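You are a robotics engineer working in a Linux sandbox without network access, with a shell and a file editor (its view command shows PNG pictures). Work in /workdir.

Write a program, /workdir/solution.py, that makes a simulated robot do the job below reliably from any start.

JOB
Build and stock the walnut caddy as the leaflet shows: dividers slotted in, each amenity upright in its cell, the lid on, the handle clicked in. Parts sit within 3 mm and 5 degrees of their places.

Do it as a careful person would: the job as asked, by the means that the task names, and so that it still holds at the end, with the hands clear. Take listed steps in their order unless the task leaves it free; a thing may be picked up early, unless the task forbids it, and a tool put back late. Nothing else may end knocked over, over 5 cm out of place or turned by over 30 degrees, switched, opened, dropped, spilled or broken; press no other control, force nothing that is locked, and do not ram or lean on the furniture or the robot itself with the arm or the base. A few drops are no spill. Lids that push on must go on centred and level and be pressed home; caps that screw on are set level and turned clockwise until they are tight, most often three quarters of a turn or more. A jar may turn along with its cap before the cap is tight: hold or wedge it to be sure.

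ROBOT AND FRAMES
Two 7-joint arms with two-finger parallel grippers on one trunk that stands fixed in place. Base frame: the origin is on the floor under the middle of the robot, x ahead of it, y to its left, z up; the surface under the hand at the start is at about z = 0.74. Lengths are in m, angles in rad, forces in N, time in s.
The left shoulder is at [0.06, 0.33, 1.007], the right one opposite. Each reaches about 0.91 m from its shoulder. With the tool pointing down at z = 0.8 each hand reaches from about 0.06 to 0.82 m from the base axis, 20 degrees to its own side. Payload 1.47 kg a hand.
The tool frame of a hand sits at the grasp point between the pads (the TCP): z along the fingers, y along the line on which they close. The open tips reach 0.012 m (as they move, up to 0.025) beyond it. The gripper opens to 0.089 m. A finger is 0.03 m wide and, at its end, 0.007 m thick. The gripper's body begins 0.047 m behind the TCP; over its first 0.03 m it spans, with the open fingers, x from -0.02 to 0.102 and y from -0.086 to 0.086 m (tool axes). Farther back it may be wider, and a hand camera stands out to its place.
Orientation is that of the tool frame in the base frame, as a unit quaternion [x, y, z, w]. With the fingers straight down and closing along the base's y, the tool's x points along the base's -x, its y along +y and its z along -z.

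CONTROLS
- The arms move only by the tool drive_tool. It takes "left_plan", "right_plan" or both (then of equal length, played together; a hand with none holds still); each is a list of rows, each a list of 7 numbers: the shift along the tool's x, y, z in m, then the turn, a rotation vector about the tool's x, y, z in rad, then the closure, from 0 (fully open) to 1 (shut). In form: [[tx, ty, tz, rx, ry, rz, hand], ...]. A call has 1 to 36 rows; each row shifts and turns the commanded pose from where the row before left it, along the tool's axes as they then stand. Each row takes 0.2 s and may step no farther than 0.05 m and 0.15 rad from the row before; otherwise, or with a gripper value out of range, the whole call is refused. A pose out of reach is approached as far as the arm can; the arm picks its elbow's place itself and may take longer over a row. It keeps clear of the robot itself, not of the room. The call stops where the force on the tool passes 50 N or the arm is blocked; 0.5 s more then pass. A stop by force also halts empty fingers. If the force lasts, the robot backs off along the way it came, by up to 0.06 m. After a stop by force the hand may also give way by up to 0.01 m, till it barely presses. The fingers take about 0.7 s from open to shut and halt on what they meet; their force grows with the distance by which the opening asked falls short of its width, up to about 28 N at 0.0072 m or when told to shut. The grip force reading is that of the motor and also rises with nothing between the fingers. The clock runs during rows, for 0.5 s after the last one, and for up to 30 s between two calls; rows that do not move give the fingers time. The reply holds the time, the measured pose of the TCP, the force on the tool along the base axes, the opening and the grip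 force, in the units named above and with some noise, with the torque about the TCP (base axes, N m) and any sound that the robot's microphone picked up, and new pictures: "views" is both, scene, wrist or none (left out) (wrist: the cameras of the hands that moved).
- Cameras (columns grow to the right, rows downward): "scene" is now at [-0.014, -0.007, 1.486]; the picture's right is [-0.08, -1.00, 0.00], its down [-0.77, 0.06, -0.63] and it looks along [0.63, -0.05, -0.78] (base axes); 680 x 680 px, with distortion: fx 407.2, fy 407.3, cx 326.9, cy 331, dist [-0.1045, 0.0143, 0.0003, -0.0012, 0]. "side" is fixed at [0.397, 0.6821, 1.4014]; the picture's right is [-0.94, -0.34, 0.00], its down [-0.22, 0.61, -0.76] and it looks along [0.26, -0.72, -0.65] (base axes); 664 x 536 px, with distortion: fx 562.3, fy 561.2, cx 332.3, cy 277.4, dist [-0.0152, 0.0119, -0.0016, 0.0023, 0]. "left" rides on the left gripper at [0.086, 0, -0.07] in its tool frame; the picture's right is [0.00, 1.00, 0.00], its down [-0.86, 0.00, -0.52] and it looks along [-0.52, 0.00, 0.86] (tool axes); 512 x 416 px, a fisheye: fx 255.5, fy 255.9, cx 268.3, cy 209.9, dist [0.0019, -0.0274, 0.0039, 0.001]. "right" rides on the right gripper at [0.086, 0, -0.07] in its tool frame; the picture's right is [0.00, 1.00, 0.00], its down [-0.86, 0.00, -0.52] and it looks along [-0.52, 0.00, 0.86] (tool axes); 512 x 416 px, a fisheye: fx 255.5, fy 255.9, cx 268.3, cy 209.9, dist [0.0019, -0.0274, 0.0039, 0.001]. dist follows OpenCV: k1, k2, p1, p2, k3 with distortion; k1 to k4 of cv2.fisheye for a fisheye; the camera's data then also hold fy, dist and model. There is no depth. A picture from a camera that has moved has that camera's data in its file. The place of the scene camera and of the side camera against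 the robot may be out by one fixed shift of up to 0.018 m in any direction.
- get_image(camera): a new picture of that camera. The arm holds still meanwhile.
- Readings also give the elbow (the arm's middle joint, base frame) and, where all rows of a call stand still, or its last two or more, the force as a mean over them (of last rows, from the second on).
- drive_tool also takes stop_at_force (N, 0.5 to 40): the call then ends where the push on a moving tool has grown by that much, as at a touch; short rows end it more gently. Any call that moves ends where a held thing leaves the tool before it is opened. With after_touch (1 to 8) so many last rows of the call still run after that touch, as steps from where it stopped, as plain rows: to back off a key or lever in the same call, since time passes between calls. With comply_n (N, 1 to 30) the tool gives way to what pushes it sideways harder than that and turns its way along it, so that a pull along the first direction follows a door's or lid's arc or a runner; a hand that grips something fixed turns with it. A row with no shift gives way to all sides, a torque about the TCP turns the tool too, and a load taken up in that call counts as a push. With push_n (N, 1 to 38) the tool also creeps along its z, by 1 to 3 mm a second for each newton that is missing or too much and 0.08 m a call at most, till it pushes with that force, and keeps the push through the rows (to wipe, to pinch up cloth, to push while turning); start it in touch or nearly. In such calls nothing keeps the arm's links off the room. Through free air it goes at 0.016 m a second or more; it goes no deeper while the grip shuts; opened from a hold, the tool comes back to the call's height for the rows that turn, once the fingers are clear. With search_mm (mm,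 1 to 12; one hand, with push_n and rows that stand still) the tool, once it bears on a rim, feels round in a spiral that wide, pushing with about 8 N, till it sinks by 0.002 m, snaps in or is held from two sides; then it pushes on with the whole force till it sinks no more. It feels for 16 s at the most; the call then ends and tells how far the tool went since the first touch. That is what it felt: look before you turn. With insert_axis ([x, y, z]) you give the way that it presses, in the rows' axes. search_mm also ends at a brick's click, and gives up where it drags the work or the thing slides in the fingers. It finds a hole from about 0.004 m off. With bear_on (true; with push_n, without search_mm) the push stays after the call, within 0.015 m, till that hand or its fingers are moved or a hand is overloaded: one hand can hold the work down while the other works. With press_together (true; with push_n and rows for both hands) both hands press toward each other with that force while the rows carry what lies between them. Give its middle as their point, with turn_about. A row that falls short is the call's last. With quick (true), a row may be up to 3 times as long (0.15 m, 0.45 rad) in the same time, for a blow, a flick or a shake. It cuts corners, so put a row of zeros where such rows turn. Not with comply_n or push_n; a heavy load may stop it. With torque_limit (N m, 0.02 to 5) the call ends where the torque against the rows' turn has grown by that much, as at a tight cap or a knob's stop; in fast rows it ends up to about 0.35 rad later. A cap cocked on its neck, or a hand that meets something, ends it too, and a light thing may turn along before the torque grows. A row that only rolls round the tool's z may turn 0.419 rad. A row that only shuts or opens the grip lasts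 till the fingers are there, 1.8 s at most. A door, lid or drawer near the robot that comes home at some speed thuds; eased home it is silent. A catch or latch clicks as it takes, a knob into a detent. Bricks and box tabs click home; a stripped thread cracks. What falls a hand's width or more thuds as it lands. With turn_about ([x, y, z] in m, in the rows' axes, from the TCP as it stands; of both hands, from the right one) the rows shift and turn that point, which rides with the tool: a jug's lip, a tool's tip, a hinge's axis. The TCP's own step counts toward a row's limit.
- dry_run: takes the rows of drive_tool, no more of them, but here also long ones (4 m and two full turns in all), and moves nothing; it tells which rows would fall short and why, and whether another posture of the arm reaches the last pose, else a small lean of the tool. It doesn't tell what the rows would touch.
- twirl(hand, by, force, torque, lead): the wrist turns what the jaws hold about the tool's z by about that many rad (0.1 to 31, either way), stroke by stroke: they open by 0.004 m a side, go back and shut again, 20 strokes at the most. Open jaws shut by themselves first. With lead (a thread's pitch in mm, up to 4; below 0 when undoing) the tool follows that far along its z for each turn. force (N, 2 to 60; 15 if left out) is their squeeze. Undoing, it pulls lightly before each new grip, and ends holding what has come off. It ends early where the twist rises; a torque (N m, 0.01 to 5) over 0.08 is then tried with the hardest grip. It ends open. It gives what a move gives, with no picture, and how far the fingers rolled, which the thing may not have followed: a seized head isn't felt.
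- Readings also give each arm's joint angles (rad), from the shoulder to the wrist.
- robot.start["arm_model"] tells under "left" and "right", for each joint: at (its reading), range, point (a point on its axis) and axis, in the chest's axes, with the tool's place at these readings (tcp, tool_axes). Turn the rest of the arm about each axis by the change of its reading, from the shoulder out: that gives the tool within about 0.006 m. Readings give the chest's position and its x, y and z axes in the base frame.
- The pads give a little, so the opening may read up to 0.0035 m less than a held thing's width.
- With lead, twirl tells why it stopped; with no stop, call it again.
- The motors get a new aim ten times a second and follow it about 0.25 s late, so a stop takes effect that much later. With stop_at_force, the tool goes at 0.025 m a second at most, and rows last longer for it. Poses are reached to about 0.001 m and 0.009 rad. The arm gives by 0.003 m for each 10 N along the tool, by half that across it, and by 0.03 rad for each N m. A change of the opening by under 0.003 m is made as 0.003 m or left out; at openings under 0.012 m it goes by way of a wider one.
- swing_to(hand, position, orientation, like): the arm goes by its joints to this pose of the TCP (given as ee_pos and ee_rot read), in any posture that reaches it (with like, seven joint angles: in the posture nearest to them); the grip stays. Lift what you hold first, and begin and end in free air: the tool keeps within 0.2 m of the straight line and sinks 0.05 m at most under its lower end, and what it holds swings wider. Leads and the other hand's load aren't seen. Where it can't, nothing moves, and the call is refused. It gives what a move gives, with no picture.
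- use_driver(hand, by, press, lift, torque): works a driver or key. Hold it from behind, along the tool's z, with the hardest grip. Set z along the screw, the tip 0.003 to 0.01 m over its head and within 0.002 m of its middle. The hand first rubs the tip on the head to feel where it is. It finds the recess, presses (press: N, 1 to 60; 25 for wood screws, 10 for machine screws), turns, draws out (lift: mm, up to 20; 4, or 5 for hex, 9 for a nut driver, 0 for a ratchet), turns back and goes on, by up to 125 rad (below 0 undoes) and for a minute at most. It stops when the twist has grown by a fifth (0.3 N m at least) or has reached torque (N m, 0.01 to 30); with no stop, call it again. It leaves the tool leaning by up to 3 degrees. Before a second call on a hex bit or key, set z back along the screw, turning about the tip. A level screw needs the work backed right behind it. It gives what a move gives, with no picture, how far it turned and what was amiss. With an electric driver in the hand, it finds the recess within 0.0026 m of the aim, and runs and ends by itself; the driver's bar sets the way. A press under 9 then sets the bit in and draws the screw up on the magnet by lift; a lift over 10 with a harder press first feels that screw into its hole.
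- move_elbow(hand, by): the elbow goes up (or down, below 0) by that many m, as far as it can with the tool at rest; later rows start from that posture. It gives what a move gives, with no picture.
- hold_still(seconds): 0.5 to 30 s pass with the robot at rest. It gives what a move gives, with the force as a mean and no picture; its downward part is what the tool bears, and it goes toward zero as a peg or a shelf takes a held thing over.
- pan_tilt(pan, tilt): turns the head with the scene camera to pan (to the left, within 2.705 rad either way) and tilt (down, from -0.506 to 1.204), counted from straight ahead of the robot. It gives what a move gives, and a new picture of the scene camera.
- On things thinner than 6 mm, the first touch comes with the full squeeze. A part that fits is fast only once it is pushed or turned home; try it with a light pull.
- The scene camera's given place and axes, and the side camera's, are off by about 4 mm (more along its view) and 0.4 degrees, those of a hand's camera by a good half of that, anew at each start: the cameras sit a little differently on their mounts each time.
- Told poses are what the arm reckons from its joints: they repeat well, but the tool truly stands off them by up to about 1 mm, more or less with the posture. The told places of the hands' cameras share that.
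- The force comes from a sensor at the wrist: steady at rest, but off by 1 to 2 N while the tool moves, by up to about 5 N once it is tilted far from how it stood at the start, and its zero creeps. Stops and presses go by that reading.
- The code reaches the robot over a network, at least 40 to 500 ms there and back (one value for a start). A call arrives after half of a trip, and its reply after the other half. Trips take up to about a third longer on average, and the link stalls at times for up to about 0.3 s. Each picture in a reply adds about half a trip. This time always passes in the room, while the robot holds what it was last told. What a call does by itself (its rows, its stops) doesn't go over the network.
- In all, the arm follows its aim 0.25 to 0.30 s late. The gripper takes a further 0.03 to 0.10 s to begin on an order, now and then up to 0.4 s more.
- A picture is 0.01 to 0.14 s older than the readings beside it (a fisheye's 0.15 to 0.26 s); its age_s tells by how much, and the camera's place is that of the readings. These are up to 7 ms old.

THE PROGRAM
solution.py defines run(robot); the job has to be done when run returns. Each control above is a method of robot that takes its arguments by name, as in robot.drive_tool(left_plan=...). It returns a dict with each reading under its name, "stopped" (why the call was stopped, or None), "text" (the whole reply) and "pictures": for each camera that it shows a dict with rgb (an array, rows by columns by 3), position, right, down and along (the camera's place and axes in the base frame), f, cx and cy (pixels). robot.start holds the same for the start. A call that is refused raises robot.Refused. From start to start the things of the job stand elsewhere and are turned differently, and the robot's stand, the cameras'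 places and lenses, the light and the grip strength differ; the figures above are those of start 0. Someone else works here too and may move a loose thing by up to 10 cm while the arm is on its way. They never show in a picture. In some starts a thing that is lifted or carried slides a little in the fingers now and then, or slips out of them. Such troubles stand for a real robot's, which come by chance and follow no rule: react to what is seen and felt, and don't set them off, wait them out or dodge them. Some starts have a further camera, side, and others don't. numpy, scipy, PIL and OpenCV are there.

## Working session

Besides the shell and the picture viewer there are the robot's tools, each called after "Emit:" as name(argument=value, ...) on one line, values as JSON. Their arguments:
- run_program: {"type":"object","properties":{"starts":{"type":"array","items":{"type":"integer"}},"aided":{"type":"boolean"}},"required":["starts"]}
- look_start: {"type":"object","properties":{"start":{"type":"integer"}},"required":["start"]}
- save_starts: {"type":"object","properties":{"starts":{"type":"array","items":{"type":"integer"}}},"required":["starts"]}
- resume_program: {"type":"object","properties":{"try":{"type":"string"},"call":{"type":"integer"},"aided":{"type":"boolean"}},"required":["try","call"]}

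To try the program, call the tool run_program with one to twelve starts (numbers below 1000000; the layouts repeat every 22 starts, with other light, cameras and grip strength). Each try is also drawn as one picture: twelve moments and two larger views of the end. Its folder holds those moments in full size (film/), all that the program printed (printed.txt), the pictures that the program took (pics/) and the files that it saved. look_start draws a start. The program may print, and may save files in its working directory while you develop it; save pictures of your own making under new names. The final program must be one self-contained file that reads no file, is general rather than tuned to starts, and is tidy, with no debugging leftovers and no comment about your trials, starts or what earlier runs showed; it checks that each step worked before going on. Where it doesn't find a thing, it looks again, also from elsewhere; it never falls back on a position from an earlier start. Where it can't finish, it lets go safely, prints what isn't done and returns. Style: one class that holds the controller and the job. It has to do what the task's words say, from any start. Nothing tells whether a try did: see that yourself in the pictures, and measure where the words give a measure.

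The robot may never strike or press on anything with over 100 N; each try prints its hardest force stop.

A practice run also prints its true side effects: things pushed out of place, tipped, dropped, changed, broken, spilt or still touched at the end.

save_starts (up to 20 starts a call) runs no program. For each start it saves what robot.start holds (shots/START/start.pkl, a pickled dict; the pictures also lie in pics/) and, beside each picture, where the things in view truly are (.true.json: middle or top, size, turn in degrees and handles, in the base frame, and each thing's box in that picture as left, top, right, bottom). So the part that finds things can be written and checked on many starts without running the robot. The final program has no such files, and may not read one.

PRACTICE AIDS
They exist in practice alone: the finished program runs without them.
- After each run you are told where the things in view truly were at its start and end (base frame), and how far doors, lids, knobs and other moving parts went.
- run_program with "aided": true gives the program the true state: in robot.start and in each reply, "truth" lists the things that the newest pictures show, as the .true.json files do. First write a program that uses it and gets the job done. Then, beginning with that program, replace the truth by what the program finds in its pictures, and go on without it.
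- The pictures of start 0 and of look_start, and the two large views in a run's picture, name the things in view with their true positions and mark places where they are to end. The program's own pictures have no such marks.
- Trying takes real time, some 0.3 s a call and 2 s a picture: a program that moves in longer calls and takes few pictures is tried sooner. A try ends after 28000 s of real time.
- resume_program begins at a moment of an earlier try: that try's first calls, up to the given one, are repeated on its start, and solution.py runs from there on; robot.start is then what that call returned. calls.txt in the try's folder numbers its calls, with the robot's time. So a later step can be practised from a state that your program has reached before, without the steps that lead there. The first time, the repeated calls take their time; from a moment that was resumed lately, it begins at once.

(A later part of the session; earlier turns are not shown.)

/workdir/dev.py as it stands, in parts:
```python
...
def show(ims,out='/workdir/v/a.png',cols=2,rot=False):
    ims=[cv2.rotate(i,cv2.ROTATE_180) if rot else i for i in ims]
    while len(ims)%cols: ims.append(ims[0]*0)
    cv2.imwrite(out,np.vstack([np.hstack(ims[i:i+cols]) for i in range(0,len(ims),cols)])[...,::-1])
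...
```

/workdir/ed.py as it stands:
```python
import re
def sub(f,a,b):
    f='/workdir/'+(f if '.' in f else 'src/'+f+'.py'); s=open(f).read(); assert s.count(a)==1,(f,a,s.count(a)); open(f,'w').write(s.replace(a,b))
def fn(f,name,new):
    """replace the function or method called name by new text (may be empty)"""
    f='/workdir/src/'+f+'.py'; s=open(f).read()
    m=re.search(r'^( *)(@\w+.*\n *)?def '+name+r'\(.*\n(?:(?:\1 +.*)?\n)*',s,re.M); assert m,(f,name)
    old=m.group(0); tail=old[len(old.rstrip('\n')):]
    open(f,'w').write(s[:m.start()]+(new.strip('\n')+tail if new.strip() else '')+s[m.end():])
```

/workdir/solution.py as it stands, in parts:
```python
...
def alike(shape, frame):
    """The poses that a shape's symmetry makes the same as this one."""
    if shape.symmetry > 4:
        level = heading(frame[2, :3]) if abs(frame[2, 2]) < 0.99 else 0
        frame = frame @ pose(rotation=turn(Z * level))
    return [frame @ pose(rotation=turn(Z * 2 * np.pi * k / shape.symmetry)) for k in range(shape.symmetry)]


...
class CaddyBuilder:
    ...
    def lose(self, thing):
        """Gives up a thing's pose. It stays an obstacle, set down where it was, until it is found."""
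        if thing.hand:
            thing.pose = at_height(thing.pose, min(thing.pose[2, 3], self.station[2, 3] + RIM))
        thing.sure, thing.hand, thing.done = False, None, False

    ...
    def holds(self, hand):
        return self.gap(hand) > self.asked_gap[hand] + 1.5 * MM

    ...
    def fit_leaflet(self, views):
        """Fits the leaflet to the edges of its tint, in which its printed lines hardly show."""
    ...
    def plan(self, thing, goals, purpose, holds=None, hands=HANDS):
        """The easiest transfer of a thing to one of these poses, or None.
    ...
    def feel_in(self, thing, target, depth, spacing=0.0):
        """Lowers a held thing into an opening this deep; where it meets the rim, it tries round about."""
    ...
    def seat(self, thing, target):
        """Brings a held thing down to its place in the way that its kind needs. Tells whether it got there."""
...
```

```bash
cd /workdir && python - <<'EOF'
from ed import sub
sub('55_look','''        """Fits the leaflet to the edges of its tint, in which its printed lines hardly show."""
''','''        """Fits the leaflet to the edges of its tint, in which its print hardly shows. Tells whether it is found."""
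''')
sub('55_look','''        if support > 0.3:
            self.leaflet.pose = frame
''','''        if support > 0.3:
            self.leaflet.pose = frame
        return support > 0.3
''')
sub('55_look','''                self.fit_leaflet(left + right)
                return left + right
        raise RuntimeError("the tray is not to be seen")''','''                if self.fit_leaflet(left + right):
                    return left + right
        raise RuntimeError("the tray or the leaflet is not to be seen")''')
sub('55_look','''        """Lays out the surroundings about the tray."""''','''        """Lays out the surroundings about the tray, and keeps the space behind it clear for the leaflet."""''')
sub('65_carry','''            if self.seat(thing, target) if plan.purpose == "home" else self.feel_in(thing, target, 0.02):
                return True
''','''            if not self.holds(plan.hand):
                self.lose(thing)
            elif self.seat(thing, target) if plan.purpose == "home" else self.feel_in(thing, target, 0.02):
                return True
''')
sub('30_vision','''    alike = np.linalg.norm(tints[::len(tints) // 200 + 1, None] - tints, axis=2) < 0.025
    return np.median(found[alike[alike.sum(1).argmax()]], axis=0)''','''    same = np.linalg.norm(tints[::len(tints) // 200 + 1, None] - tints, axis=2) < 0.025
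    return np.median(found[same[same.sum(1).argmax()]], axis=0)''')
sub('50_class','''def first(results):''','''# ---------------------------------------------------------------- the controller

def first(results):''')
sub('10_math','''
# ---------------------------------------------------------------- poses
''','''

# ---------------------------------------------------------------- poses
''')
EOF
diff -r src src_v8 | head -70; python mkfinal.py; tail -c 100 solution.py | od -c | tail -3; sed -n 85,102p solution.py; grep -n -i "trial\b.*start\|start [0-9]\|earlier\|debug\|TODO" solution.py | head; cat ends.py ev.sh ev2.py
```

```text
diff -r src/10_math.py src_v8/10_math.py
2d1
< 
diff -r src/30_vision.py src_v8/30_vision.py
89,90c89,90
<     same = np.linalg.norm(tints[::len(tints) // 200 + 1, None] - tints, axis=2) < 0.025
<     return np.median(found[same[same.sum(1).argmax()]], axis=0)
---
>     alike = np.linalg.norm(tints[::len(tints) // 200 + 1, None] - tints, axis=2) < 0.025
>     return np.median(found[alike[alike.sum(1).argmax()]], axis=0)
diff -r src/50_class.py src_v8/50_class.py
3,4d2
< # ---------------------------------------------------------------- the controller
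< 
diff -r src/55_look.py src_v8/55_look.py
82c82
<         """Lays out the surroundings about the tray, and keeps the space behind it clear for the leaflet."""
---
>         """Lays out the surroundings about the tray."""
88c88
<         """Fits the leaflet to the edges of its tint, in which its print hardly shows. Tells whether it is found."""
---
>         """Fits the leaflet to the edges of its tint, in which its printed lines hardly show."""
99d98
<         return support > 0.3
108,110c107,109
<                 if self.fit_leaflet(left + right):
<                     return left + right
<         raise RuntimeError("the tray or the leaflet is not to be seen")
---
>                 self.fit_leaflet(left + right)
>                 return left + right
>         raise RuntimeError("the tray is not to be seen")
diff -r src/65_carry.py src_v8/65_carry.py
217,219c217
<             if not self.holds(plan.hand):
<                 self.lose(thing)
<             elif self.seat(thing, target) if plan.purpose == "home" else self.feel_in(thing, target, 0.02):
---
>             if self.seat(thing, target) if plan.purpose == "home" else self.feel_in(thing, target, 0.02):
lines 2086 classes 1
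undefined trouble 2080
unused local palette row
0000120   i   l   d   e   r   (   r   o   b   o   t   )   .   w   o   r
0000140   k   (   )  \n
0000144
    "walnut": ((0.54, 29, -18, -63, 5.0, 5.8, 20, -0.91, -0.20, 0.25),
               (0.36, 27, -21, -124, 7.6, 8.3, 28, -0.81, -0.32, 0.37),
               (0.10, 52, -50, -205, 5.8, 9.0, 25, -0.25, -0.35, -0.32)),
    "label": ((0.44, 39, -51, -188, 6.6, 11.1, 33, 0.16, -0.57, 0.16),
              (0.41, 17, -8, -117, 6.4, 4.4, 22, -0.57, -0.42, 0.15),
              (0.15, 29, -12, -80, 7.5, 4.6, 32, -0.48, -0.78, 0.40)),
    "brass": ((0.67, 29, -82, -83, 7.8, 24.7, 24, -0.78, -0.45, 0.70),
              (0.33, 31, -75, -47, 6.7, 16.6, 46, -0.81, -0.82, 0.67)),
}


# ---------------------------------------------------------------- poses

X, Y, Z = np.eye(3)


def unit(v):
    return v / (np.linalg.norm(v, axis=-1, keepdims=True) + 1e-12)
"""ends.py RUN: the last close picture of the caddy from each try"""
from dev import *
ims=[]
for d in sorted(glob.glob('runs/%s_*'%sys.argv[1]),key=lambda d:int(d.split('start')[1])):
    fs=sorted(glob.glob(d+'/pics/*.json'),key=lambda f:int(os.path.basename(f).split('_')[0]))
    v=loadview(fs[int(sys.argv[2]) if len(sys.argv)>2 else -1][:-5]); 
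    im=canvas(v,1.5,0.75); a=v.frame[:3,:3]@np.linalg.inv(MOUNT[:3,:3])@np.array([-0.39,0,0.92]); p=v.frame[:3,3]+a*(0.80-v.frame[2,3])/a[2]; u=project(v,p)*1.5
    im=cv2.rotate(cv2.getRectSubPix(im,(440,380),(float(u[0]),float(u[1]))),cv2.ROTATE_180); cv2.putText(im,d.split('start')[1],(5,22),0,0.8,(0,255,255),2); ims.append(im)
show(ims,cols=4 if len(ims)>6 else 3)
#!/bin/sh
# events of the steps that were not plain
for r in "$@"; do echo == $r; sed -n '/mark stock/,$p' runs/$r/log.txt | grep -E '^ plan|^ relay|DROP|NO PLAN|missing|REFUSED|out of reach|left the tool|passed|   find|blocked|^== mark [^d]|^== end|GAVE|marks.* [0-9.]+ [0-9.]+$' | sed -E 's/ az -?[0-9]+//; s/e\[[^]]*\]//; s/F \[.*gap/gap/; s/ \(sl.*//; s/long divider/LD/; s/short divider/SD/; s/0\.([0-9]{3})[0-9]/.\1/g; s/(marks [0-9.]{4})[0-9]* ([0-9.]{4})[0-9]*/\1 \2/; s/^ +//' | awk '/^== (mark [^d]|end)/{if(n>1)print b; b="";n=0;next}{b=b substr($0,1,100) "; "; n++}'; done
from dev import *
import dev,collections
dev.log=lambda *a:None
P=collections.defaultdict(list); N=collections.defaultdict(list); rng=np.random.default_rng(0)
for run in '019_start35 019_start39 020_start45 020_start56 020_start57 020_start58 020_start61 020_start63 023_start66 023_start68 023_start78 023_start80 021_start44 021_start47 021_start50 021_start51'.split():
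    j=loadrun(run); ns=list(j.metas); first=next(n for n in ns if j.metas[n]['things'][2][0] is not None)
    for n in [n for n in ns if n<first][::3]+[n for n in ns if n>=first][::6]:
        at_view(j,max(n,first)); v=j.view(n)
        if v is None: continue
        for t in j.amenities+[j.lid]:
            if not t.sure or t.hand or np.linalg.norm((t.pose-v.frame)[:3,3])>0.36: continue
            if t.shape.solids[0].colour not in PALE+('wood','pink'): continue
            j.screen_for(t,[v]); p=silhouette(t.shape,t.pose,v.frame[:3,3],120)[0][0]
            if unblocked(v,p,project(v,p)).mean()<0.7: continue
            P[t.name].append((agreement([v],t,t.pose,lattice(*[spread(.002,.002)]*2,[0])).max(),run[-2:]))
            off=lattice(spread(.09,.01),spread(.09,.01),[0]); off=off[np.linalg.norm(off,axis=1)>0.04]
            N[t.name].append(agreement([v],t,t.pose,off,60).max())
for k in P:
    a=[x for x,_ in P[k]]; print(k.ljust(12),len(a),np.percentile(a,[2,10,50]).round(2),np.percentile(N[k],[50,90,98]).round(2),[r for _,r in sorted(P[k])[:4]])
```

Emit:
run_program(starts=[130,131,132,133,134,135,136,137,138,139,140,141])

```text
start 130: the program ran to its end; ended at 1281 s after 481 calls; force stops 0; side effects: none; picture: runs/028_start130/film.png
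truly, at the start (base frame, m): long divider middle [0.68, -0.015, 0.767], turned -90.0 degrees; long divider middle [0.718, -0.015, 0.767], turned -90.0 degrees; short divider middle [0.605, 0.295, 0.767], turned 0.0 degrees; short divider middle [0.605, 0.25, 0.767], turned 0.0 degrees; short divider middle [0.605, 0.205, 0.767], turned 0.0 degrees; mouth rinse middle [0.764, -0.321, 0.798], turned -56.0 degrees; hair balm middle [0.734, -0.166, 0.798], turned 85.0 degrees; bath foam middle [0.638, -0.339, 0.798], turned 54.0 degrees; hand cream middle [0.702, -0.263, 0.798], turned 13.0 degrees; sewing kit carton middle [0.569, -0.322, 0.785], turned -97.0 degrees; shoe sponge carton middle [0.624, -0.263, 0.785], turned -172.0 degrees; cotton buds carton middle [0.569, -0.25, 0.785], turned -87.0 degrees; shaving foam carton middle [0.65, -0.178, 0.785], turned -82.0 degrees; face scrub pot middle [0.493, -0.392, 0.758], turned 177.0 degrees; body butter pot middle [0.392, -0.3, 0.763], turned 71.0 degrees; foot soak pot middle [0.569, -0.178, 0.775], turned -90.0 degrees
truly, at the end (base frame, m): long divider middle [0.532, 0.005, 0.777], turned -90.0 degrees; long divider middle [0.584, 0.005, 0.777], turned -90.0 degrees; short divider middle [0.352, 0.0, 0.742], turned -90.0 degrees; short divider middle [0.558, 0.005, 0.777], turned 0.0 degrees; short divider middle [0.558, -0.046, 0.777], turned 0.0 degrees; mouth rinse middle [0.764, -0.321, 0.798], turned -56.0 degrees; hair balm middle [0.734, -0.166, 0.798], turned 85.0 degrees; bath foam middle [0.638, -0.339, 0.798], turned 54.0 degrees; hand cream middle [0.702, -0.263, 0.798], turned 13.0 degrees; sewing kit carton middle [0.569, -0.322, 0.785], turned -97.0 degrees; shoe sponge carton middle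 [0.614, -0.291, 0.785], turned -174.0 degrees; cotton buds carton middle [0.569, -0.25, 0.785], turned -87.0 degrees; shaving foam carton middle [0.65, -0.178, 0.785], turned -82.0 degrees; face scrub pot middle [0.493, -0.392, 0.758], turned 177.0 degrees; body butter pot middle [0.392, -0.3, 0.763], turned 71.0 degrees; foot soak pot middle [0.569, -0.178, 0.775], turned -90.0 degrees
Stopped: the short divider won't go to its place
Not done: short divider, mouth rinse, hair balm, bath foam, hand cream, sewing kit, shoe sponge, cotton buds, shaving foam, cream jar, face scrub, body butter, foot soak, lid, handle

start 131: the program ran to its end; ended at 1008 s after 482 calls; force stops 0; side effects: none; picture: runs/028_start131/film.png
truly, at the start (base frame, m): long divider middle [0.68, 0.085, 0.767], turned -90.0 degrees; long divider middle [0.718, 0.085, 0.767], turned -90.0 degrees; short divider middle [0.605, 0.395, 0.767], turned 0.0 degrees; short divider middle [0.605, 0.35, 0.767], turned 0.0 degrees; short divider middle [0.605, 0.305, 0.767], turned 0.0 degrees; mouth rinse middle [0.761, -0.239, 0.798], turned 27.0 degrees; hair balm middle [0.71, -0.07, 0.798], turned -130.0 degrees; bath foam middle [0.65, -0.222, 0.798], turned -80.0 degrees; hand cream middle [0.744, -0.157, 0.798], turned 72.0 degrees; sewing kit carton middle [0.569, -0.222, 0.785], turned -97.0 degrees; shoe sponge carton middle [0.655, -0.14, 0.785], turned -146.0 degrees; cotton buds carton middle [0.569, -0.15, 0.785], turned -87.0 degrees; shaving foam carton middle [0.637, -0.056, 0.785], turned -85.0 degrees; face scrub pot middle [0.403, -0.076, 0.759], turned 89.0 degrees; body butter pot middle [0.393, -0.147, 0.763], turned -64.0 degrees; foot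 soak pot middle [0.569, -0.078, 0.775], turned -90.0 degrees
truly, at the end (base frame, m): long divider middle [0.532, 0.105, 0.777], turned -90.0 degrees; long divider middle [0.584, 0.105, 0.777], turned -90.0 degrees; short divider middle [0.558, 0.157, 0.777], turned 0.0 degrees; short divider middle [0.558, 0.105, 0.777], turned 0.0 degrees; short divider middle [0.558, 0.053, 0.777], turned 0.0 degrees; mouth rinse middle [0.61, 0.183, 0.808], turned 72.0 degrees; hair balm middle [0.609, 0.132, 0.808], turned -116.0 degrees; bath foam middle [0.61, 0.079, 0.808], turned -50.0 degrees; hand cream middle [0.61, 0.027, 0.808], turned 87.0 degrees; sewing kit carton middle [0.558, 0.183, 0.795], turned 0.0 degrees; shoe sponge carton middle [0.558, 0.131, 0.795], turned -90.0 degrees; cotton buds carton middle [0.558, 0.079, 0.795], turned -90.0 degrees; shaving foam carton middle [0.559, 0.027, 0.795], turned -90.0 degrees; face scrub pot middle [0.506, 0.184, 0.785], turned 29.0 degrees; body butter pot middle [0.506, 0.131, 0.785], turned -50.0 degrees; foot soak pot middle [0.506, 0.08, 0.785], turned -77.0 degrees
The caddy is built and stocked.

start 132: the program ran to its end; ended at 1121 s after 435 calls; force stops 0; side effects: none; picture: runs/028_start132/film.png
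truly, at the start (base frame, m): long divider middle [0.68, 0.035, 0.767], turned -90.0 degrees; long divider middle [0.718, 0.035, 0.767], turned -90.0 degrees; short divider middle [0.605, 0.345, 0.767], turned 0.0 degrees; short divider middle [0.605, 0.3, 0.767], turned 0.0 degrees; short divider middle [0.605, 0.255, 0.767], turned 0.0 degrees; mouth rinse middle [0.731, -0.272, 0.798], turned -110.0 degrees; hair balm middle [0.731, -0.128, 0.798], turned -95.0 degrees; bath foam middle [0.655, -0.293, 0.798], turned 106.0 degrees; hand cream middle [0.731, -0.2, 0.798], turned -65.0 degrees; sewing kit carton middle [0.569, -0.272, 0.785], turned -97.0 degrees; shoe sponge carton middle [0.65, -0.2, 0.785], turned -92.0 degrees; cotton buds carton middle [0.569, -0.2, 0.785], turned -87.0 degrees; shaving foam carton middle [0.65, -0.128, 0.785], turned -82.0 degrees; face scrub pot middle [0.509, -0.252, 0.775], turned -52.0 degrees; body butter pot middle [0.428, -0.223, 0.763], turned -104.0 degrees; foot soak pot middle [0.569, -0.128, 0.775], turned -90.0 degrees
truly, at the end (base frame, m): long divider middle [0.532, 0.055, 0.777], turned -90.0 degrees; long divider middle [0.584, 0.055, 0.777], turned -90.0 degrees; short divider middle [0.558, 0.107, 0.777], turned 0.0 degrees; short divider middle [0.558, 0.055, 0.777], turned 0.0 degrees; short divider middle [0.559, 0.003, 0.777], turned 0.0 degrees; mouth rinse middle [0.61, 0.134, 0.808], turned -80.0 degrees; hair balm middle [0.609, 0.08, 0.808], turned -65.0 degrees; bath foam middle [0.611, 0.03, 0.808], turned 136.0 degrees; hand cream middle [0.611, -0.023, 0.808], turned -50.0 degrees; sewing kit carton middle [0.558, 0.133, 0.795], turned 0.0 degrees; shoe sponge carton middle [0.559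, 0.08, 0.795], turned -90.0 degrees; cotton buds carton middle [0.559, 0.029, 0.795], turned -90.0 degrees; shaving foam carton middle [0.558, -0.022, 0.795], turned -90.0 degrees; face scrub pot middle [0.507, 0.133, 0.785], turned -22.0 degrees; body butter pot middle [0.507, 0.081, 0.785], turned -75.0 degrees; foot soak pot middle [0.507, 0.03, 0.785], turned -76.0 degrees
The caddy is built and stocked.

start 133: the program ran to its end; ended at 1093 s after 510 calls; force stops 0; side effects: none; picture: runs/028_start133/film.png
truly, at the start (base frame, m): long divider middle [0.68, -0.065, 0.767], turned -90.0 degrees; long divider middle [0.718, -0.065, 0.767], turned -90.0 degrees; short divider middle [0.605, 0.245, 0.767], turned 0.0 degrees; short divider middle [0.605, 0.2, 0.767], turned 0.0 degrees; short divider middle [0.605, 0.155, 0.767], turned 0.0 degrees; mouth rinse middle [0.838, -0.398, 0.757], turned -91.0 degrees; hair balm middle [0.712, -0.206, 0.798], turned 144.0 degrees; bath foam middle [0.687, -0.48, 0.756], turned -4.0 degrees; hand cream middle [0.834, -0.314, 0.756], turned -87.0 degrees; sewing kit carton middle [0.569, -0.372, 0.785], turned -97.0 degrees; shoe sponge carton middle [0.65, -0.3, 0.785], turned -92.0 degrees; cotton buds carton middle [0.569, -0.3, 0.785], turned -87.0 degrees; shaving foam carton middle [0.609, -0.229, 0.785], turned -57.0 degrees; face scrub pot middle [0.46, -0.349, 0.775], turned 78.0 degrees; body butter pot middle [0.402, -0.412, 0.763], turned -134.0 degrees; foot soak pot middle [0.631, -0.393, 0.775], turned 68.0 degrees
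truly, at the end (base frame, m): long divider middle [0.532, -0.045, 0.777], turned -90.0 degrees; long divider middle [0.584, -0.045, 0.777], turned -90.0 degrees; short divider middle [0.558, 0.007, 0.777], turned 0.0 degrees; short divider middle [0.558, -0.045, 0.777], turned 0.0 degrees; short divider middle [0.558, -0.097, 0.777], turned 0.0 degrees; mouth rinse middle [0.609, 0.033, 0.808], turned 18.0 degrees; hair balm middle [0.61, -0.018, 0.808], turned 158.0 degrees; bath foam middle [0.609, -0.071, 0.808], turned 157.0 degrees; hand cream middle [0.611, -0.122, 0.808], turned -128.0 degrees; sewing kit carton middle [0.558, 0.034, 0.795], turned 0.0 degrees; shoe sponge carton middle [0.559, -0.019, 0.795], turned -90.0 degrees; cotton buds carton middle [0.557, -0.072, 0.795], turned -90.0 degrees; shaving foam carton middle [0.559, -0.123, 0.795], turned -90.0 degrees; face scrub pot middle [0.507, 0.033, 0.785], turned 124.0 degrees; body butter pot middle [0.506, -0.019, 0.785], turned -89.0 degrees; foot soak pot middle [0.507, -0.072, 0.785], turned 98.0 degrees
The caddy is built and stocked.

start 134: the program ran to its end; ended at 1221 s after 587 calls; force stops 0; side effects: none; picture: runs/028_start134/film.png
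truly, at the start (base frame, m): long divider middle [0.68, 0.085, 0.767], turned -90.0 degrees; long divider middle [0.718, 0.085, 0.767], turned -90.0 degrees; short divider middle [0.605, 0.395, 0.767], turned 0.0 degrees; short divider middle [0.605, 0.35, 0.767], turned 0.0 degrees; short divider middle [0.605, 0.305, 0.767], turned 0.0 degrees; mouth rinse middle [0.843, -0.311, 0.756], turned 93.0 degrees; hair balm middle [0.731, -0.078, 0.798], turned -95.0 degrees; bath foam middle [0.677, -0.207, 0.798], turned -84.0 degrees; hand cream middle [0.761, -0.178, 0.798], turned -25.0 degrees; sewing kit carton middle [0.592, -0.215, 0.785], turned -101.0 degrees; shoe sponge carton middle [0.65, -0.15, 0.785], turned -92.0 degrees; cotton buds carton middle [0.569, -0.15, 0.785], turned -87.0 degrees; shaving foam carton middle [0.671, -0.084, 0.785], turned 128.0 degrees; face scrub pot middle [0.535, -0.242, 0.775], turned 167.0 degrees; body butter pot middle [0.431, -0.233, 0.763], turned -107.0 degrees; foot soak pot middle [0.569, -0.078, 0.775], turned -90.0 degrees
truly, at the end (base frame, m): long divider middle [0.532, 0.105, 0.777], turned -90.0 degrees; long divider middle [0.584, 0.105, 0.777], turned -90.0 degrees; short divider middle [0.558, 0.157, 0.777], turned 0.0 degrees; short divider middle [0.558, 0.104, 0.777], turned 0.0 degrees; short divider middle [0.558, 0.052, 0.777], turned 0.0 degrees; mouth rinse middle [0.61, 0.183, 0.808], turned 82.0 degrees; hair balm middle [0.611, 0.131, 0.808], turned -80.0 degrees; bath foam middle [0.611, 0.079, 0.808], turned -55.0 degrees; hand cream middle [0.61, 0.027, 0.808], turned -10.0 degrees; sewing kit carton middle [0.559, 0.182, 0.795], turned 0.0 degrees; shoe sponge carton middle [0.559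, 0.13, 0.795], turned -90.0 degrees; cotton buds carton middle [0.558, 0.079, 0.795], turned -90.0 degrees; shaving foam carton middle [0.559, 0.027, 0.795], turned 90.0 degrees; face scrub pot middle [0.506, 0.183, 0.785], turned -164.0 degrees; body butter pot middle [0.507, 0.13, 0.785], turned -78.0 degrees; foot soak pot middle [0.505, 0.077, 0.785], turned -75.0 degrees
The caddy is built and stocked.

start 135: the program ran to its end; ended at 1036 s after 497 calls; force stops 0; side effects: none; picture: runs/028_start135/film.png
truly, at the start (base frame, m): long divider middle [0.68, 0.035, 0.767], turned -90.0 degrees; long divider middle [0.718, 0.035, 0.767], turned -90.0 degrees; short divider middle [0.605, 0.345, 0.767], turned 0.0 degrees; short divider middle [0.605, 0.3, 0.767], turned 0.0 degrees; short divider middle [0.605, 0.255, 0.767], turned 0.0 degrees; mouth rinse middle [0.731, -0.272, 0.798], turned -110.0 degrees; hair balm middle [0.749, -0.129, 0.798], turned -131.0 degrees; bath foam middle [0.648, -0.29, 0.798], turned 3.0 degrees; hand cream middle [0.731, -0.2, 0.798], turned -65.0 degrees; sewing kit carton middle [0.569, -0.272, 0.785], turned -97.0 degrees; shoe sponge carton middle [0.65, -0.2, 0.785], turned -92.0 degrees; cotton buds carton middle [0.573, -0.207, 0.785], turned 47.0 degrees; shaving foam carton middle [0.65, -0.128, 0.785], turned -82.0 degrees; face scrub pot middle [0.401, -0.152, 0.763], turned 158.0 degrees; body butter pot middle [0.394, -0.283, 0.759], turned -91.0 degrees; foot soak pot middle [0.569, -0.128, 0.775], turned -90.0 degrees
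truly, at the end (base frame, m): long divider middle [0.532, 0.055, 0.777], turned -90.0 degrees; long divider middle [0.584, 0.055, 0.777], turned -90.0 degrees; short divider middle [0.558, 0.107, 0.777], turned 0.0 degrees; short divider middle [0.558, 0.055, 0.777], turned 0.0 degrees; short divider middle [0.558, 0.003, 0.777], turned 0.0 degrees; mouth rinse middle [0.609, 0.133, 0.808], turned -80.0 degrees; hair balm middle [0.61, 0.081, 0.808], turned -116.0 degrees; bath foam middle [0.61, 0.03, 0.808], turned 33.0 degrees; hand cream middle [0.611, -0.024, 0.808], turned -50.0 degrees; sewing kit carton middle [0.56, 0.133, 0.795], turned 0.0 degrees; shoe sponge carton middle [0.559, 0.082, 0.795], turned -90.0 degrees; cotton buds carton middle [0.559, 0.029, 0.795], turned 90.0 degrees; shaving foam carton middle [0.558, -0.022, 0.795], turned -90.0 degrees; face scrub pot middle [0.505, 0.133, 0.785], turned -174.0 degrees; body butter pot middle [0.506, 0.082, 0.785], turned -69.0 degrees; foot soak pot middle [0.507, 0.029, 0.785], turned -75.0 degrees
The caddy is built and stocked.

start 136: the program ran to its end; ended at 967 s after 436 calls; force stops 0; side effects: none; picture: runs/028_start136/film.png
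truly, at the start (base frame, m): long divider middle [0.68, 0.135, 0.767], turned -90.0 degrees; long divider middle [0.718, 0.135, 0.767], turned -90.0 degrees; short divider middle [0.605, 0.445, 0.767], turned 0.0 degrees; short divider middle [0.605, 0.4, 0.767], turned 0.0 degrees; short divider middle [0.605, 0.355, 0.767], turned 0.0 degrees; mouth rinse middle [0.731, -0.199, 0.798], turned -1.0 degrees; hair balm middle [0.659, -0.034, 0.798], turned -11.0 degrees; bath foam middle [0.628, -0.172, 0.798], turned -51.0 degrees; hand cream middle [0.725, -0.118, 0.798], turned 100.0 degrees; sewing kit carton middle [0.569, -0.172, 0.785], turned -97.0 degrees; shoe sponge carton middle [0.65, -0.1, 0.785], turned -92.0 degrees; cotton buds carton middle [0.569, -0.1, 0.785], turned -87.0 degrees; shaving foam carton middle [0.691, 0.293, 0.785], turned 175.0 degrees; face scrub pot middle [0.511, -0.014, 0.775], turned -9.0 degrees; body butter pot middle [0.404, -0.173, 0.763], turned -62.0 degrees; foot soak pot middle [0.569, -0.028, 0.775], turned -90.0 degrees
truly, at the end (base frame, m): long divider middle [0.532, 0.155, 0.777], turned -90.0 degrees; long divider middle [0.584, 0.156, 0.777], turned -90.0 degrees; short divider middle [0.558, 0.207, 0.777], turned 0.0 degrees; short divider middle [0.558, 0.156, 0.777], turned 0.0 degrees; short divider middle [0.558, 0.103, 0.777], turned 0.0 degrees; mouth rinse middle [0.611, 0.233, 0.808], turned 44.0 degrees; hair balm middle [0.61, 0.18, 0.808], turned 6.0 degrees; bath foam middle [0.61, 0.129, 0.808], turned -21.0 degrees; hand cream middle [0.611, 0.076, 0.808], turned 115.0 degrees; sewing kit carton middle [0.559, 0.233, 0.795], turned -90.0 degrees; shoe sponge carton middle [0.557, 0.18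, 0.795], turned -91.0 degrees; cotton buds carton middle [0.558, 0.129, 0.795], turned -90.0 degrees; shaving foam carton middle [0.558, 0.078, 0.795], turned 90.0 degrees; face scrub pot middle [0.506, 0.233, 0.785], turned 21.0 degrees; body butter pot middle [0.506, 0.181, 0.785], turned -34.0 degrees; foot soak pot middle [0.506, 0.128, 0.785], turned -75.0 degrees
The caddy is built and stocked.

start 137: the program ran to its end; ended at 957 s after 439 calls; force stops 0; side effects: none; picture: runs/028_start137/film.png
truly, at the start (base frame, m): long divider middle [0.68, 0.035, 0.767], turned -90.0 degrees; long divider middle [0.718, 0.035, 0.767], turned -90.0 degrees; short divider middle [0.605, 0.345, 0.767], turned 0.0 degrees; short divider middle [0.605, 0.3, 0.767], turned 0.0 degrees; short divider middle [0.605, 0.255, 0.767], turned 0.0 degrees; mouth rinse middle [0.767, -0.26, 0.798], turned 0.0 degrees; hair balm middle [0.749, -0.131, 0.798], turned -87.0 degrees; bath foam middle [0.623, -0.38, 0.756], turned -1.0 degrees; hand cream middle [0.731, -0.2, 0.798], turned -65.0 degrees; sewing kit carton middle [0.569, -0.272, 0.785], turned -97.0 degrees; shoe sponge carton middle [0.647, -0.214, 0.785], turned 143.0 degrees; cotton buds carton middle [0.569, -0.2, 0.785], turned -87.0 degrees; shaving foam carton middle [0.626, -0.151, 0.785], turned -103.0 degrees; face scrub pot middle [0.398, -0.136, 0.763], turned -129.0 degrees; body butter pot middle [0.403, -0.231, 0.763], turned -145.0 degrees; foot soak pot middle [0.569, -0.128, 0.775], turned -90.0 degrees
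truly, at the end (base frame, m): long divider middle [0.532, 0.055, 0.777], turned -90.0 degrees; long divider middle [0.584, 0.055, 0.777], turned -90.0 degrees; short divider middle [0.558, 0.107, 0.777], turned 0.0 degrees; short divider middle [0.558, 0.055, 0.777], turned 0.0 degrees; short divider middle [0.558, 0.003, 0.777], turned 0.0 degrees; mouth rinse middle [0.609, 0.133, 0.808], turned 29.0 degrees; hair balm middle [0.609, 0.081, 0.808], turned -72.0 degrees; bath foam middle [0.61, 0.029, 0.808], turned 128.0 degrees; hand cream middle [0.61, -0.022, 0.808], turned -50.0 degrees; sewing kit carton middle [0.557, 0.133, 0.795], turned 0.0 degrees; shoe sponge carton middle [0.558, 0.081, 0.795], turned -180.0 degrees; cotton buds carton middle [0.558, 0.029, 0.795], turned -90.0 degrees; shaving foam carton middle [0.558, -0.023, 0.795], turned -90.0 degrees; face scrub pot middle [0.506, 0.133, 0.785], turned -115.0 degrees; body butter pot middle [0.506, 0.081, 0.785], turned -115.0 degrees; foot soak pot middle [0.506, 0.029, 0.785], turned -75.0 degrees
The caddy is built and stocked.

start 138: the program ran to its end; ended at 1728 s after 801 calls; force stops 0; side effects: none; picture: runs/028_start138/film.png
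truly, at the start (base frame, m): long divider middle [0.68, -0.065, 0.767], turned -90.0 degrees; long divider middle [0.718, -0.065, 0.767], turned -90.0 degrees; short divider middle [0.605, 0.245, 0.767], turned 0.0 degrees; short divider middle [0.605, 0.2, 0.767], turned 0.0 degrees; short divider middle [0.605, 0.155, 0.767], turned 0.0 degrees; mouth rinse middle [0.761, -0.392, 0.798], turned 2.0 degrees; hair balm middle [0.708, -0.214, 0.798], turned 38.0 degrees; bath foam middle [0.665, -0.386, 0.798], turned -169.0 degrees; hand cream middle [0.83, -0.345, 0.756], turned -88.0 degrees; sewing kit carton middle [0.588, -0.382, 0.785], turned -85.0 degrees; shoe sponge carton middle [0.65, -0.3, 0.785], turned -92.0 degrees; cotton buds carton middle [0.569, -0.3, 0.785], turned -87.0 degrees; shaving foam carton middle [0.649, -0.212, 0.785], turned -20.0 degrees; face scrub pot middle [0.468, -0.326, 0.775], turned -64.0 degrees; body butter pot middle [0.429, -0.228, 0.763], turned 105.0 degrees; foot soak pot middle [0.569, -0.228, 0.775], turned -90.0 degrees
truly, at the end (base frame, m): long divider middle [0.531, -0.045, 0.777], turned -90.0 degrees; long divider middle [0.583, -0.045, 0.777], turned -90.0 degrees; short divider middle [0.557, 0.007, 0.777], turned -180.0 degrees; short divider middle [0.557, -0.046, 0.777], turned 0.0 degrees; short divider middle [0.558, -0.097, 0.777], turned 0.0 degrees; mouth rinse middle [0.61, 0.033, 0.808], turned 46.0 degrees; hair balm middle [0.609, -0.02, 0.808], turned 53.0 degrees; bath foam middle [0.611, -0.071, 0.808], turned -140.0 degrees; hand cream middle [0.609, -0.123, 0.808], turned -130.0 degrees; sewing kit carton middle [0.558, 0.033, 0.795], turned 0.0 degrees; shoe sponge carton middle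 [0.557, -0.02, 0.795], turned -90.0 degrees; cotton buds carton middle [0.558, -0.072, 0.795], turned -90.0 degrees; shaving foam carton middle [0.558, -0.123, 0.795], turned 0.0 degrees; face scrub pot middle [0.505, 0.033, 0.785], turned -19.0 degrees; body butter pot middle [0.507, -0.02, 0.785], turned 122.0 degrees; foot soak pot middle [0.505, -0.071, 0.785], turned -75.0 degrees
The caddy is built and stocked.

start 139: the program ran to its end; ended at 998 s after 445 calls; force stops 0; side effects: none; picture: runs/028_start139/film.png
truly, at the start (base frame, m): long divider middle [0.68, 0.085, 0.767], turned -90.0 degrees; long divider middle [0.718, 0.085, 0.767], turned -90.0 degrees; short divider middle [0.605, 0.395, 0.767], turned 0.0 degrees; short divider middle [0.605, 0.35, 0.767], turned 0.0 degrees; short divider middle [0.605, 0.305, 0.767], turned 0.0 degrees; mouth rinse middle [0.654, -0.334, 0.756], turned -4.0 degrees; hair balm middle [0.731, -0.078, 0.798], turned -95.0 degrees; bath foam middle [0.626, -0.242, 0.798], turned 105.0 degrees; hand cream middle [0.731, -0.15, 0.798], turned -65.0 degrees; sewing kit carton middle [0.569, -0.222, 0.785], turned -97.0 degrees; shoe sponge carton middle [0.672, -0.16, 0.785], turned -67.0 degrees; cotton buds carton middle [0.569, -0.15, 0.785], turned -87.0 degrees; shaving foam carton middle [0.666, -0.063, 0.785], turned 20.0 degrees; face scrub pot middle [0.488, -0.222, 0.775], turned -90.0 degrees; body butter pot middle [0.427, -0.051, 0.763], turned -19.0 degrees; foot soak pot middle [0.569, -0.078, 0.775], turned -90.0 degrees
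truly, at the end (base frame, m): long divider middle [0.532, 0.105, 0.777], turned -90.0 degrees; long divider middle [0.584, 0.105, 0.777], turned -90.0 degrees; short divider middle [0.558, 0.157, 0.777], turned 0.0 degrees; short divider middle [0.559, 0.105, 0.777], turned 0.0 degrees; short divider middle [0.558, 0.053, 0.777], turned 0.0 degrees; mouth rinse middle [0.609, 0.183, 0.808], turned 144.0 degrees; hair balm middle [0.61, 0.13, 0.808], turned -80.0 degrees; bath foam middle [0.61, 0.078, 0.808], turned 135.0 degrees; hand cream middle [0.61, 0.026, 0.808], turned -50.0 degrees; sewing kit carton middle [0.559, 0.182, 0.795], turned 0.0 degrees; shoe sponge carton middle [0.558, 0.132, 0.795], turned -90.0 degrees; cotton buds carton middle [0.558, 0.079, 0.795], turned -90.0 degrees; shaving foam carton middle [0.558, 0.027, 0.795], turned -90.0 degrees; face scrub pot middle [0.507, 0.183, 0.785], turned -60.0 degrees; body butter pot middle [0.505, 0.13, 0.785], turned 11.0 degrees; foot soak pot middle [0.506, 0.08, 0.785], turned -75.0 degrees
The caddy is built and stocked.

start 140: the program ran to its end; ended at 979 s after 475 calls; force stops 0; side effects: none; picture: runs/028_start140/film.png
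truly, at the start (base frame, m): long divider middle [0.68, -0.015, 0.767], turned -90.0 degrees; long divider middle [0.718, -0.015, 0.767], turned -90.0 degrees; short divider middle [0.605, 0.295, 0.767], turned 0.0 degrees; short divider middle [0.605, 0.25, 0.767], turned 0.0 degrees; short divider middle [0.605, 0.205, 0.767], turned 0.0 degrees; mouth rinse middle [0.712, -0.349, 0.798], turned -33.0 degrees; hair balm middle [0.724, -0.201, 0.798], turned -136.0 degrees; bath foam middle [0.625, -0.308, 0.798], turned -109.0 degrees; hand cream middle [0.833, -0.28, 0.757], turned -89.0 degrees; sewing kit carton middle [0.569, -0.322, 0.785], turned -97.0 degrees; shoe sponge carton middle [0.656, -0.241, 0.785], turned -119.0 degrees; cotton buds carton middle [0.569, -0.25, 0.785], turned -87.0 degrees; shaving foam carton middle [0.645, -0.166, 0.785], turned 158.0 degrees; face scrub pot middle [0.487, -0.252, 0.775], turned 13.0 degrees; body butter pot middle [0.39, -0.213, 0.763], turned 168.0 degrees; foot soak pot middle [0.569, -0.178, 0.775], turned -90.0 degrees
truly, at the end (base frame, m): long divider middle [0.532, 0.005, 0.777], turned -90.0 degrees; long divider middle [0.584, 0.005, 0.777], turned -90.0 degrees; short divider middle [0.558, 0.057, 0.777], turned 0.0 degrees; short divider middle [0.558, 0.005, 0.777], turned 0.0 degrees; short divider middle [0.558, -0.047, 0.777], turned 0.0 degrees; mouth rinse middle [0.61, 0.082, 0.808], turned 12.0 degrees; hair balm middle [0.609, 0.03, 0.808], turned -121.0 degrees; bath foam middle [0.61, -0.02, 0.808], turned -80.0 degrees; hand cream middle [0.61, -0.073, 0.808], turned 12.0 degrees; sewing kit carton middle [0.558, 0.082, 0.795], turned 1.0 degrees; shoe sponge carton middle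 [0.557, 0.03, 0.795], turned -90.0 degrees; cotton buds carton middle [0.558, -0.022, 0.795], turned -90.0 degrees; shaving foam carton middle [0.558, -0.073, 0.795], turned 179.0 degrees; face scrub pot middle [0.507, 0.081, 0.785], turned 42.0 degrees; body butter pot middle [0.506, 0.031, 0.785], turned -177.0 degrees; foot soak pot middle [0.507, -0.022, 0.785], turned -104.0 degrees
The caddy is built and stocked.

start 141: the program ran to its end; ended at 3500 s after 1642 calls; force stops 0; side effects: none; picture: runs/028_start141/film.png
truly, at the start (base frame, m): long divider middle [0.68, 0.035, 0.767], turned -90.0 degrees; long divider middle [0.718, 0.035, 0.767], turned -90.0 degrees; short divider middle [0.605, 0.345, 0.767], turned 0.0 degrees; short divider middle [0.605, 0.3, 0.767], turned 0.0 degrees; short divider middle [0.605, 0.255, 0.767], turned 0.0 degrees; mouth rinse middle [0.759, -0.287, 0.798], turned 115.0 degrees; hair balm middle [0.731, -0.128, 0.798], turned -95.0 degrees; bath foam middle [0.684, -0.279, 0.798], turned 9.0 degrees; hand cream middle [0.755, -0.196, 0.798], turned 0.0 degrees; sewing kit carton middle [0.585, -0.303, 0.785], turned 178.0 degrees; shoe sponge carton middle [0.631, -0.209, 0.785], turned -43.0 degrees; cotton buds carton middle [0.569, -0.2, 0.785], turned -87.0 degrees; shaving foam carton middle [0.65, -0.128, 0.785], turned -82.0 degrees; face scrub pot middle [0.464, -0.221, 0.775], turned 30.0 degrees; body butter pot middle [0.404, -0.091, 0.763], turned 111.0 degrees; foot soak pot middle [0.569, -0.128, 0.775], turned -90.0 degrees
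truly, at the end (base frame, m): long divider middle [0.495, 0.074, 0.777], turned -70.0 degrees; long divider middle [0.544, 0.092, 0.777], turned 110.0 degrees; short divider middle [0.501, 0.132, 0.777], turned 20.0 degrees; short divider middle [0.519, 0.083, 0.777], turned 20.0 degrees; short divider middle [0.537, 0.034, 0.777], turned 20.0 degrees; mouth rinse middle [0.542, 0.175, 0.808], turned 165.0 degrees; hair balm middle [0.564, 0.123, 0.808], turned -60.0 degrees; bath foam middle [0.584, 0.074, 0.808], turned 46.0 degrees; hand cream middle [0.599, 0.032, 0.808], turned 22.0 degrees; sewing kit carton middle [0.494, 0.156, 0.795], turned -160.0 degrees; shoe sponge carton middle [0.516, 0.103, 0.795], turned 20.0 degrees; cotton buds carton middle [0.533, 0.059, 0.795], turned -69.0 degrees; shaving foam carton middle [0.55, 0.004, 0.795], turned -70.0 degrees; face scrub pot middle [0.464, -0.221, 0.775], turned 30.0 degrees; body butter pot middle [0.404, -0.091, 0.763], turned 111.0 degrees; foot soak pot middle [0.569, -0.128, 0.775], turned -90.0 degrees
Stopped: the shaving foam won't go to its place
Not done: shaving foam, cream jar, face scrub, body butter, foot soak, lid, handle
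```

```bash
cd /workdir && cp solution.py final_028.py && python ends.py 028; cp v/a.png v/ends028.png; for s in 130 131 132 133 134 135 136 137 138 139 140 141; do echo $s $(ls runs/028_start$s/pics | wc -l) slips: $(grep -c "left the tool" runs/028_start$s/calls.txt) thuds: $(grep -c -i "thud" runs/028_start$s/calls.txt); done; head -5 runs/028_start130/calls.txt | cut -c1-250; ls runs/028_start130; cat dev.py
```

```text
130 236 slips: 0 thuds: 0
131 228 slips: 0 thuds: 0
132 216 slips: 0 thuds: 0
133 246 slips: 0 thuds: 0
134 242 slips: 0 thuds: 0
135 246 slips: 0 thuds: 0
136 212 slips: 0 thuds: 0
137 220 slips: 0 thuds: 0
138 350 slips: 0 thuds: 0
139 218 slips: 0 thuds: 0
140 230 slips: 0 thuds: 0
141 590 slips: 0 thuds: 0
1 2.2 s swing_to
2 4.3 s swing_to
3 6.2 s drive_tool
4 6.5 s get_image
5 9.5 s swing_to
calls.txt
film
film.png
pics
printed.txt
solution.py
import glob,json,pickle,os,sys,time
for _f in sorted(glob.glob('/workdir/src/[0-4]*.py')): exec(compile(open(_f).read(),_f,'exec'))
np.set_printoptions(precision=4,suppress=True,linewidth=200)
MOUNT=pose([0.086,0,-0.07],Rotation.from_matrix(np.array([[0,1,0],[-0.8556,0,-0.5176],[-0.5176,0,0.8556]]).T).as_matrix())
def loadview(f,gap=0.0888,err=None):
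    d=json.load(open(f+'.json')); d['rgb']=cv2.imread(f+'.png')[...,::-1].copy()
    v=make_view(f.split('_')[-1],d,None,gap); v.tool=v.told@invert(MOUNT); v.name=f; v.rgb=d['rgb']
    if err is not None: v.frame=v.told@pose(err[:3],turn(err[3:]))
    return v
def canvas(v,scale=2,gamma=0.7):
    im=255*(np.clip(v.image,0,255)/255.)**gamma
    return cv2.resize(im.astype(np.uint8),None,fx=scale,fy=scale,interpolation=cv2.INTER_CUBIC)
def dots(im,v,P,scale=2,col=(255,255,0),r=8):
    for u in (project(v,P)+0.5)*scale-0.5:
        cv2.circle(im,(int(round(u[0]*16)),int(round(u[1]*16))),r,col,-1,cv2.LINE_AA,4)
    return im
def show(ims,out='/workdir/v/a.png',cols=2,rot=False):
    ims=[cv2.rotate(i,cv2.ROTATE_180) if rot else i for i in ims]
    while len(ims)%cols: ims.append(ims[0]*0)
    cv2.imwrite(out,np.vstack([np.hstack(ims[i:i+cols]) for i in range(0,len(ims),cols)])[...,::-1])
def desc(T):
    if T is None: return 'None'
    z=T[:3,2]; return '[%.4f %.4f %.4f] tilt %.1f az %.0f yaw %.1f'%(*T[:3,3],np.degrees(np.arccos(np.clip(z[2],-1,1))),np.degrees(heading(z)),np.degrees(heading(T[:3,0])))
def pd(p):
    if p is None: return 'None'
    f=lambda e:'(sl%.0f w%.1f r%.1f)'%(np.degrees(np.arccos(np.clip(-e.tool[2,2],-1,1))),e.winding,e.room*1000)
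    return '%s %s>%s c%.1f g%.0f'%(p.hand[0],f(p.source),f(p.target),p.cost,(p.gap-p.hold.width)*1000)
def true_pose(t,sh):
    R=turn(Z*t['yaw']*DEG)@turn(X*t['tilt']*DEG)
    if sh.kind=='carton' and t['tilt']>45: R=turn(Z*t['yaw']*DEG)@turn(Y*t['tilt']*DEG)
    return pose(np.array(t['centre'])-R@sh.middle,R)
_src=''.join(open(_f).read() for _f in sorted(glob.glob('/workdir/src/[5-8]*.py')))
open('/workdir/v/_cls.py','w').write(_src); exec(compile(_src,'/workdir/v/_cls.py','exec'))
def fresh(i=0): return CaddyBuilder(Record(start=pickle.load(open(f'/workdir/shots/{i}/start.pkl','rb'))))
def adopt(j,st):
    """take a pickled state over into a job made by the present code"""
    for k,v in st.items():
        if k in ('reading','arms','aim','asked_gap','mount','table_colour','parked','station'): setattr(j,k,v)
    j.order=[]; left=list(j.things)
    for b in st['things']:
        a=left.pop([x.name for x in left].index(b.name)); j.order.append(a)
        for k in vars(a):
            if k not in ('name','shape','place') and hasattr(b,k): setattr(a,k,getattr(b,k))
    if j.station is not None:
        j.tops,j.fixtures=(placed(s,j.station) for s in workbench())
        j.fixtures+=[s for s in st['fixtures'] if s.colour=='wood']
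        if j.leaflet.pose is None: j.leaflet.pose,j.leaflet.sure=j.station@pose((0.24,-0.005,-MAT)),True
def loadrun(run,state=None):
    M=pickle.load(open(f'/workdir/runs/{run}/metas.pkl','rb'))
    j=fresh(); adopt(j,M['state'] if state is None else pickle.load(open(f'/workdir/runs/{run}/state_{state:03d}.pkl','rb'))); j.metas=M['metas']; j.run=run
    files={h:[f[:-5] for f in sorted(glob.glob(f'/workdir/runs/{run}/pics/*_{h}.json'),key=lambda f:int(os.path.basename(f).split('_')[0])) if '/000_' not in f] for h in HANDS}
    def view(n):
        m=j.metas[n]; ks=[k for k in j.metas if j.metas[k]['hand']==m['hand']]; fs=files[m['hand']]
        if len(fs)>=len(ks): f=fs[ks.index(n)-len(ks)]
        else:
            d=[np.linalg.norm(np.array(json.load(open(f+'.json'))['position'])-(m['tool']@MOUNT)[:3,3])+1e-6*abs(i-ks.index(n)) for i,f in enumerate(fs)]
            if min(d)>0.002: return None
            f=fs[int(np.argmin(d))]
        v=loadview(f,m['gap'],j.mount[m['hand']]); v.tool=m['tool']; v.n=n; classify(v,j.table_colour[m['hand']]); return v
    j.view=view
    return j
def overlay(j,v,scale=1,things=None):
    im=canvas(v,scale)
    for t in things or j.things:
        if t.pose is None: continue
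        j.screen_for(t,[v]); p,_=outline(t.shape,t.pose,v.frame[:3,3]); dots(im,v,p[unblocked(v,p,project(v,p))][::(2 if scale==1 else 1)],scale,r=6)
    im=cv2.rotate(im,cv2.ROTATE_180); cv2.putText(im,str(v.n),(5,20),0,0.7,(0,255,255),2); return im
def crop(j,v,t,frame=None,r=(40,40),s=5,pal=None,over=True,at=None,gamma=0.7):
    frame=t.pose if frame is None else frame
    u=project(v,apply(frame,t.shape.middle if at is None else at)); j.screen_for(t,[v]); im=canvas(v,s,gamma)
    if pal:
        px=lattice(np.arange(v.image.shape[0]*1.),np.arange(v.image.shape[1]*1.))[:,::-1]
        im=cv2.resize(np.uint8(255*np.dstack([likeness(v,list(COLOURS).index(c),px).reshape(v.image.shape[:2]) for c in pal]).clip(0,1)),None,fx=s,fy=s,interpolation=cv2.INTER_NEAREST)
    if over:
        p,_=outline(t.shape,frame,v.frame[:3,3]); dots(im,v,p[unblocked(v,p,project(v,p))],s,r=14,col=(255,0,255))
    im=cv2.getRectSubPix(im,(2*r[0]*s,2*r[1]*s),(float(u[0]*s),float(u[1]*s)))
    im=cv2.rotate(im,cv2.ROTATE_180); cv2.putText(im,str(v.n),(5,20),0,0.7,(0,255,255),2); return im
def at_view(j,n):
    """set the job's things as they were believed at picture n"""
    for t,s in zip(j.order,j.metas[n]['things']): t.pose,t.hand,t.grip,t.sure,t.done=s
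    return j.view(n)
log=print
```

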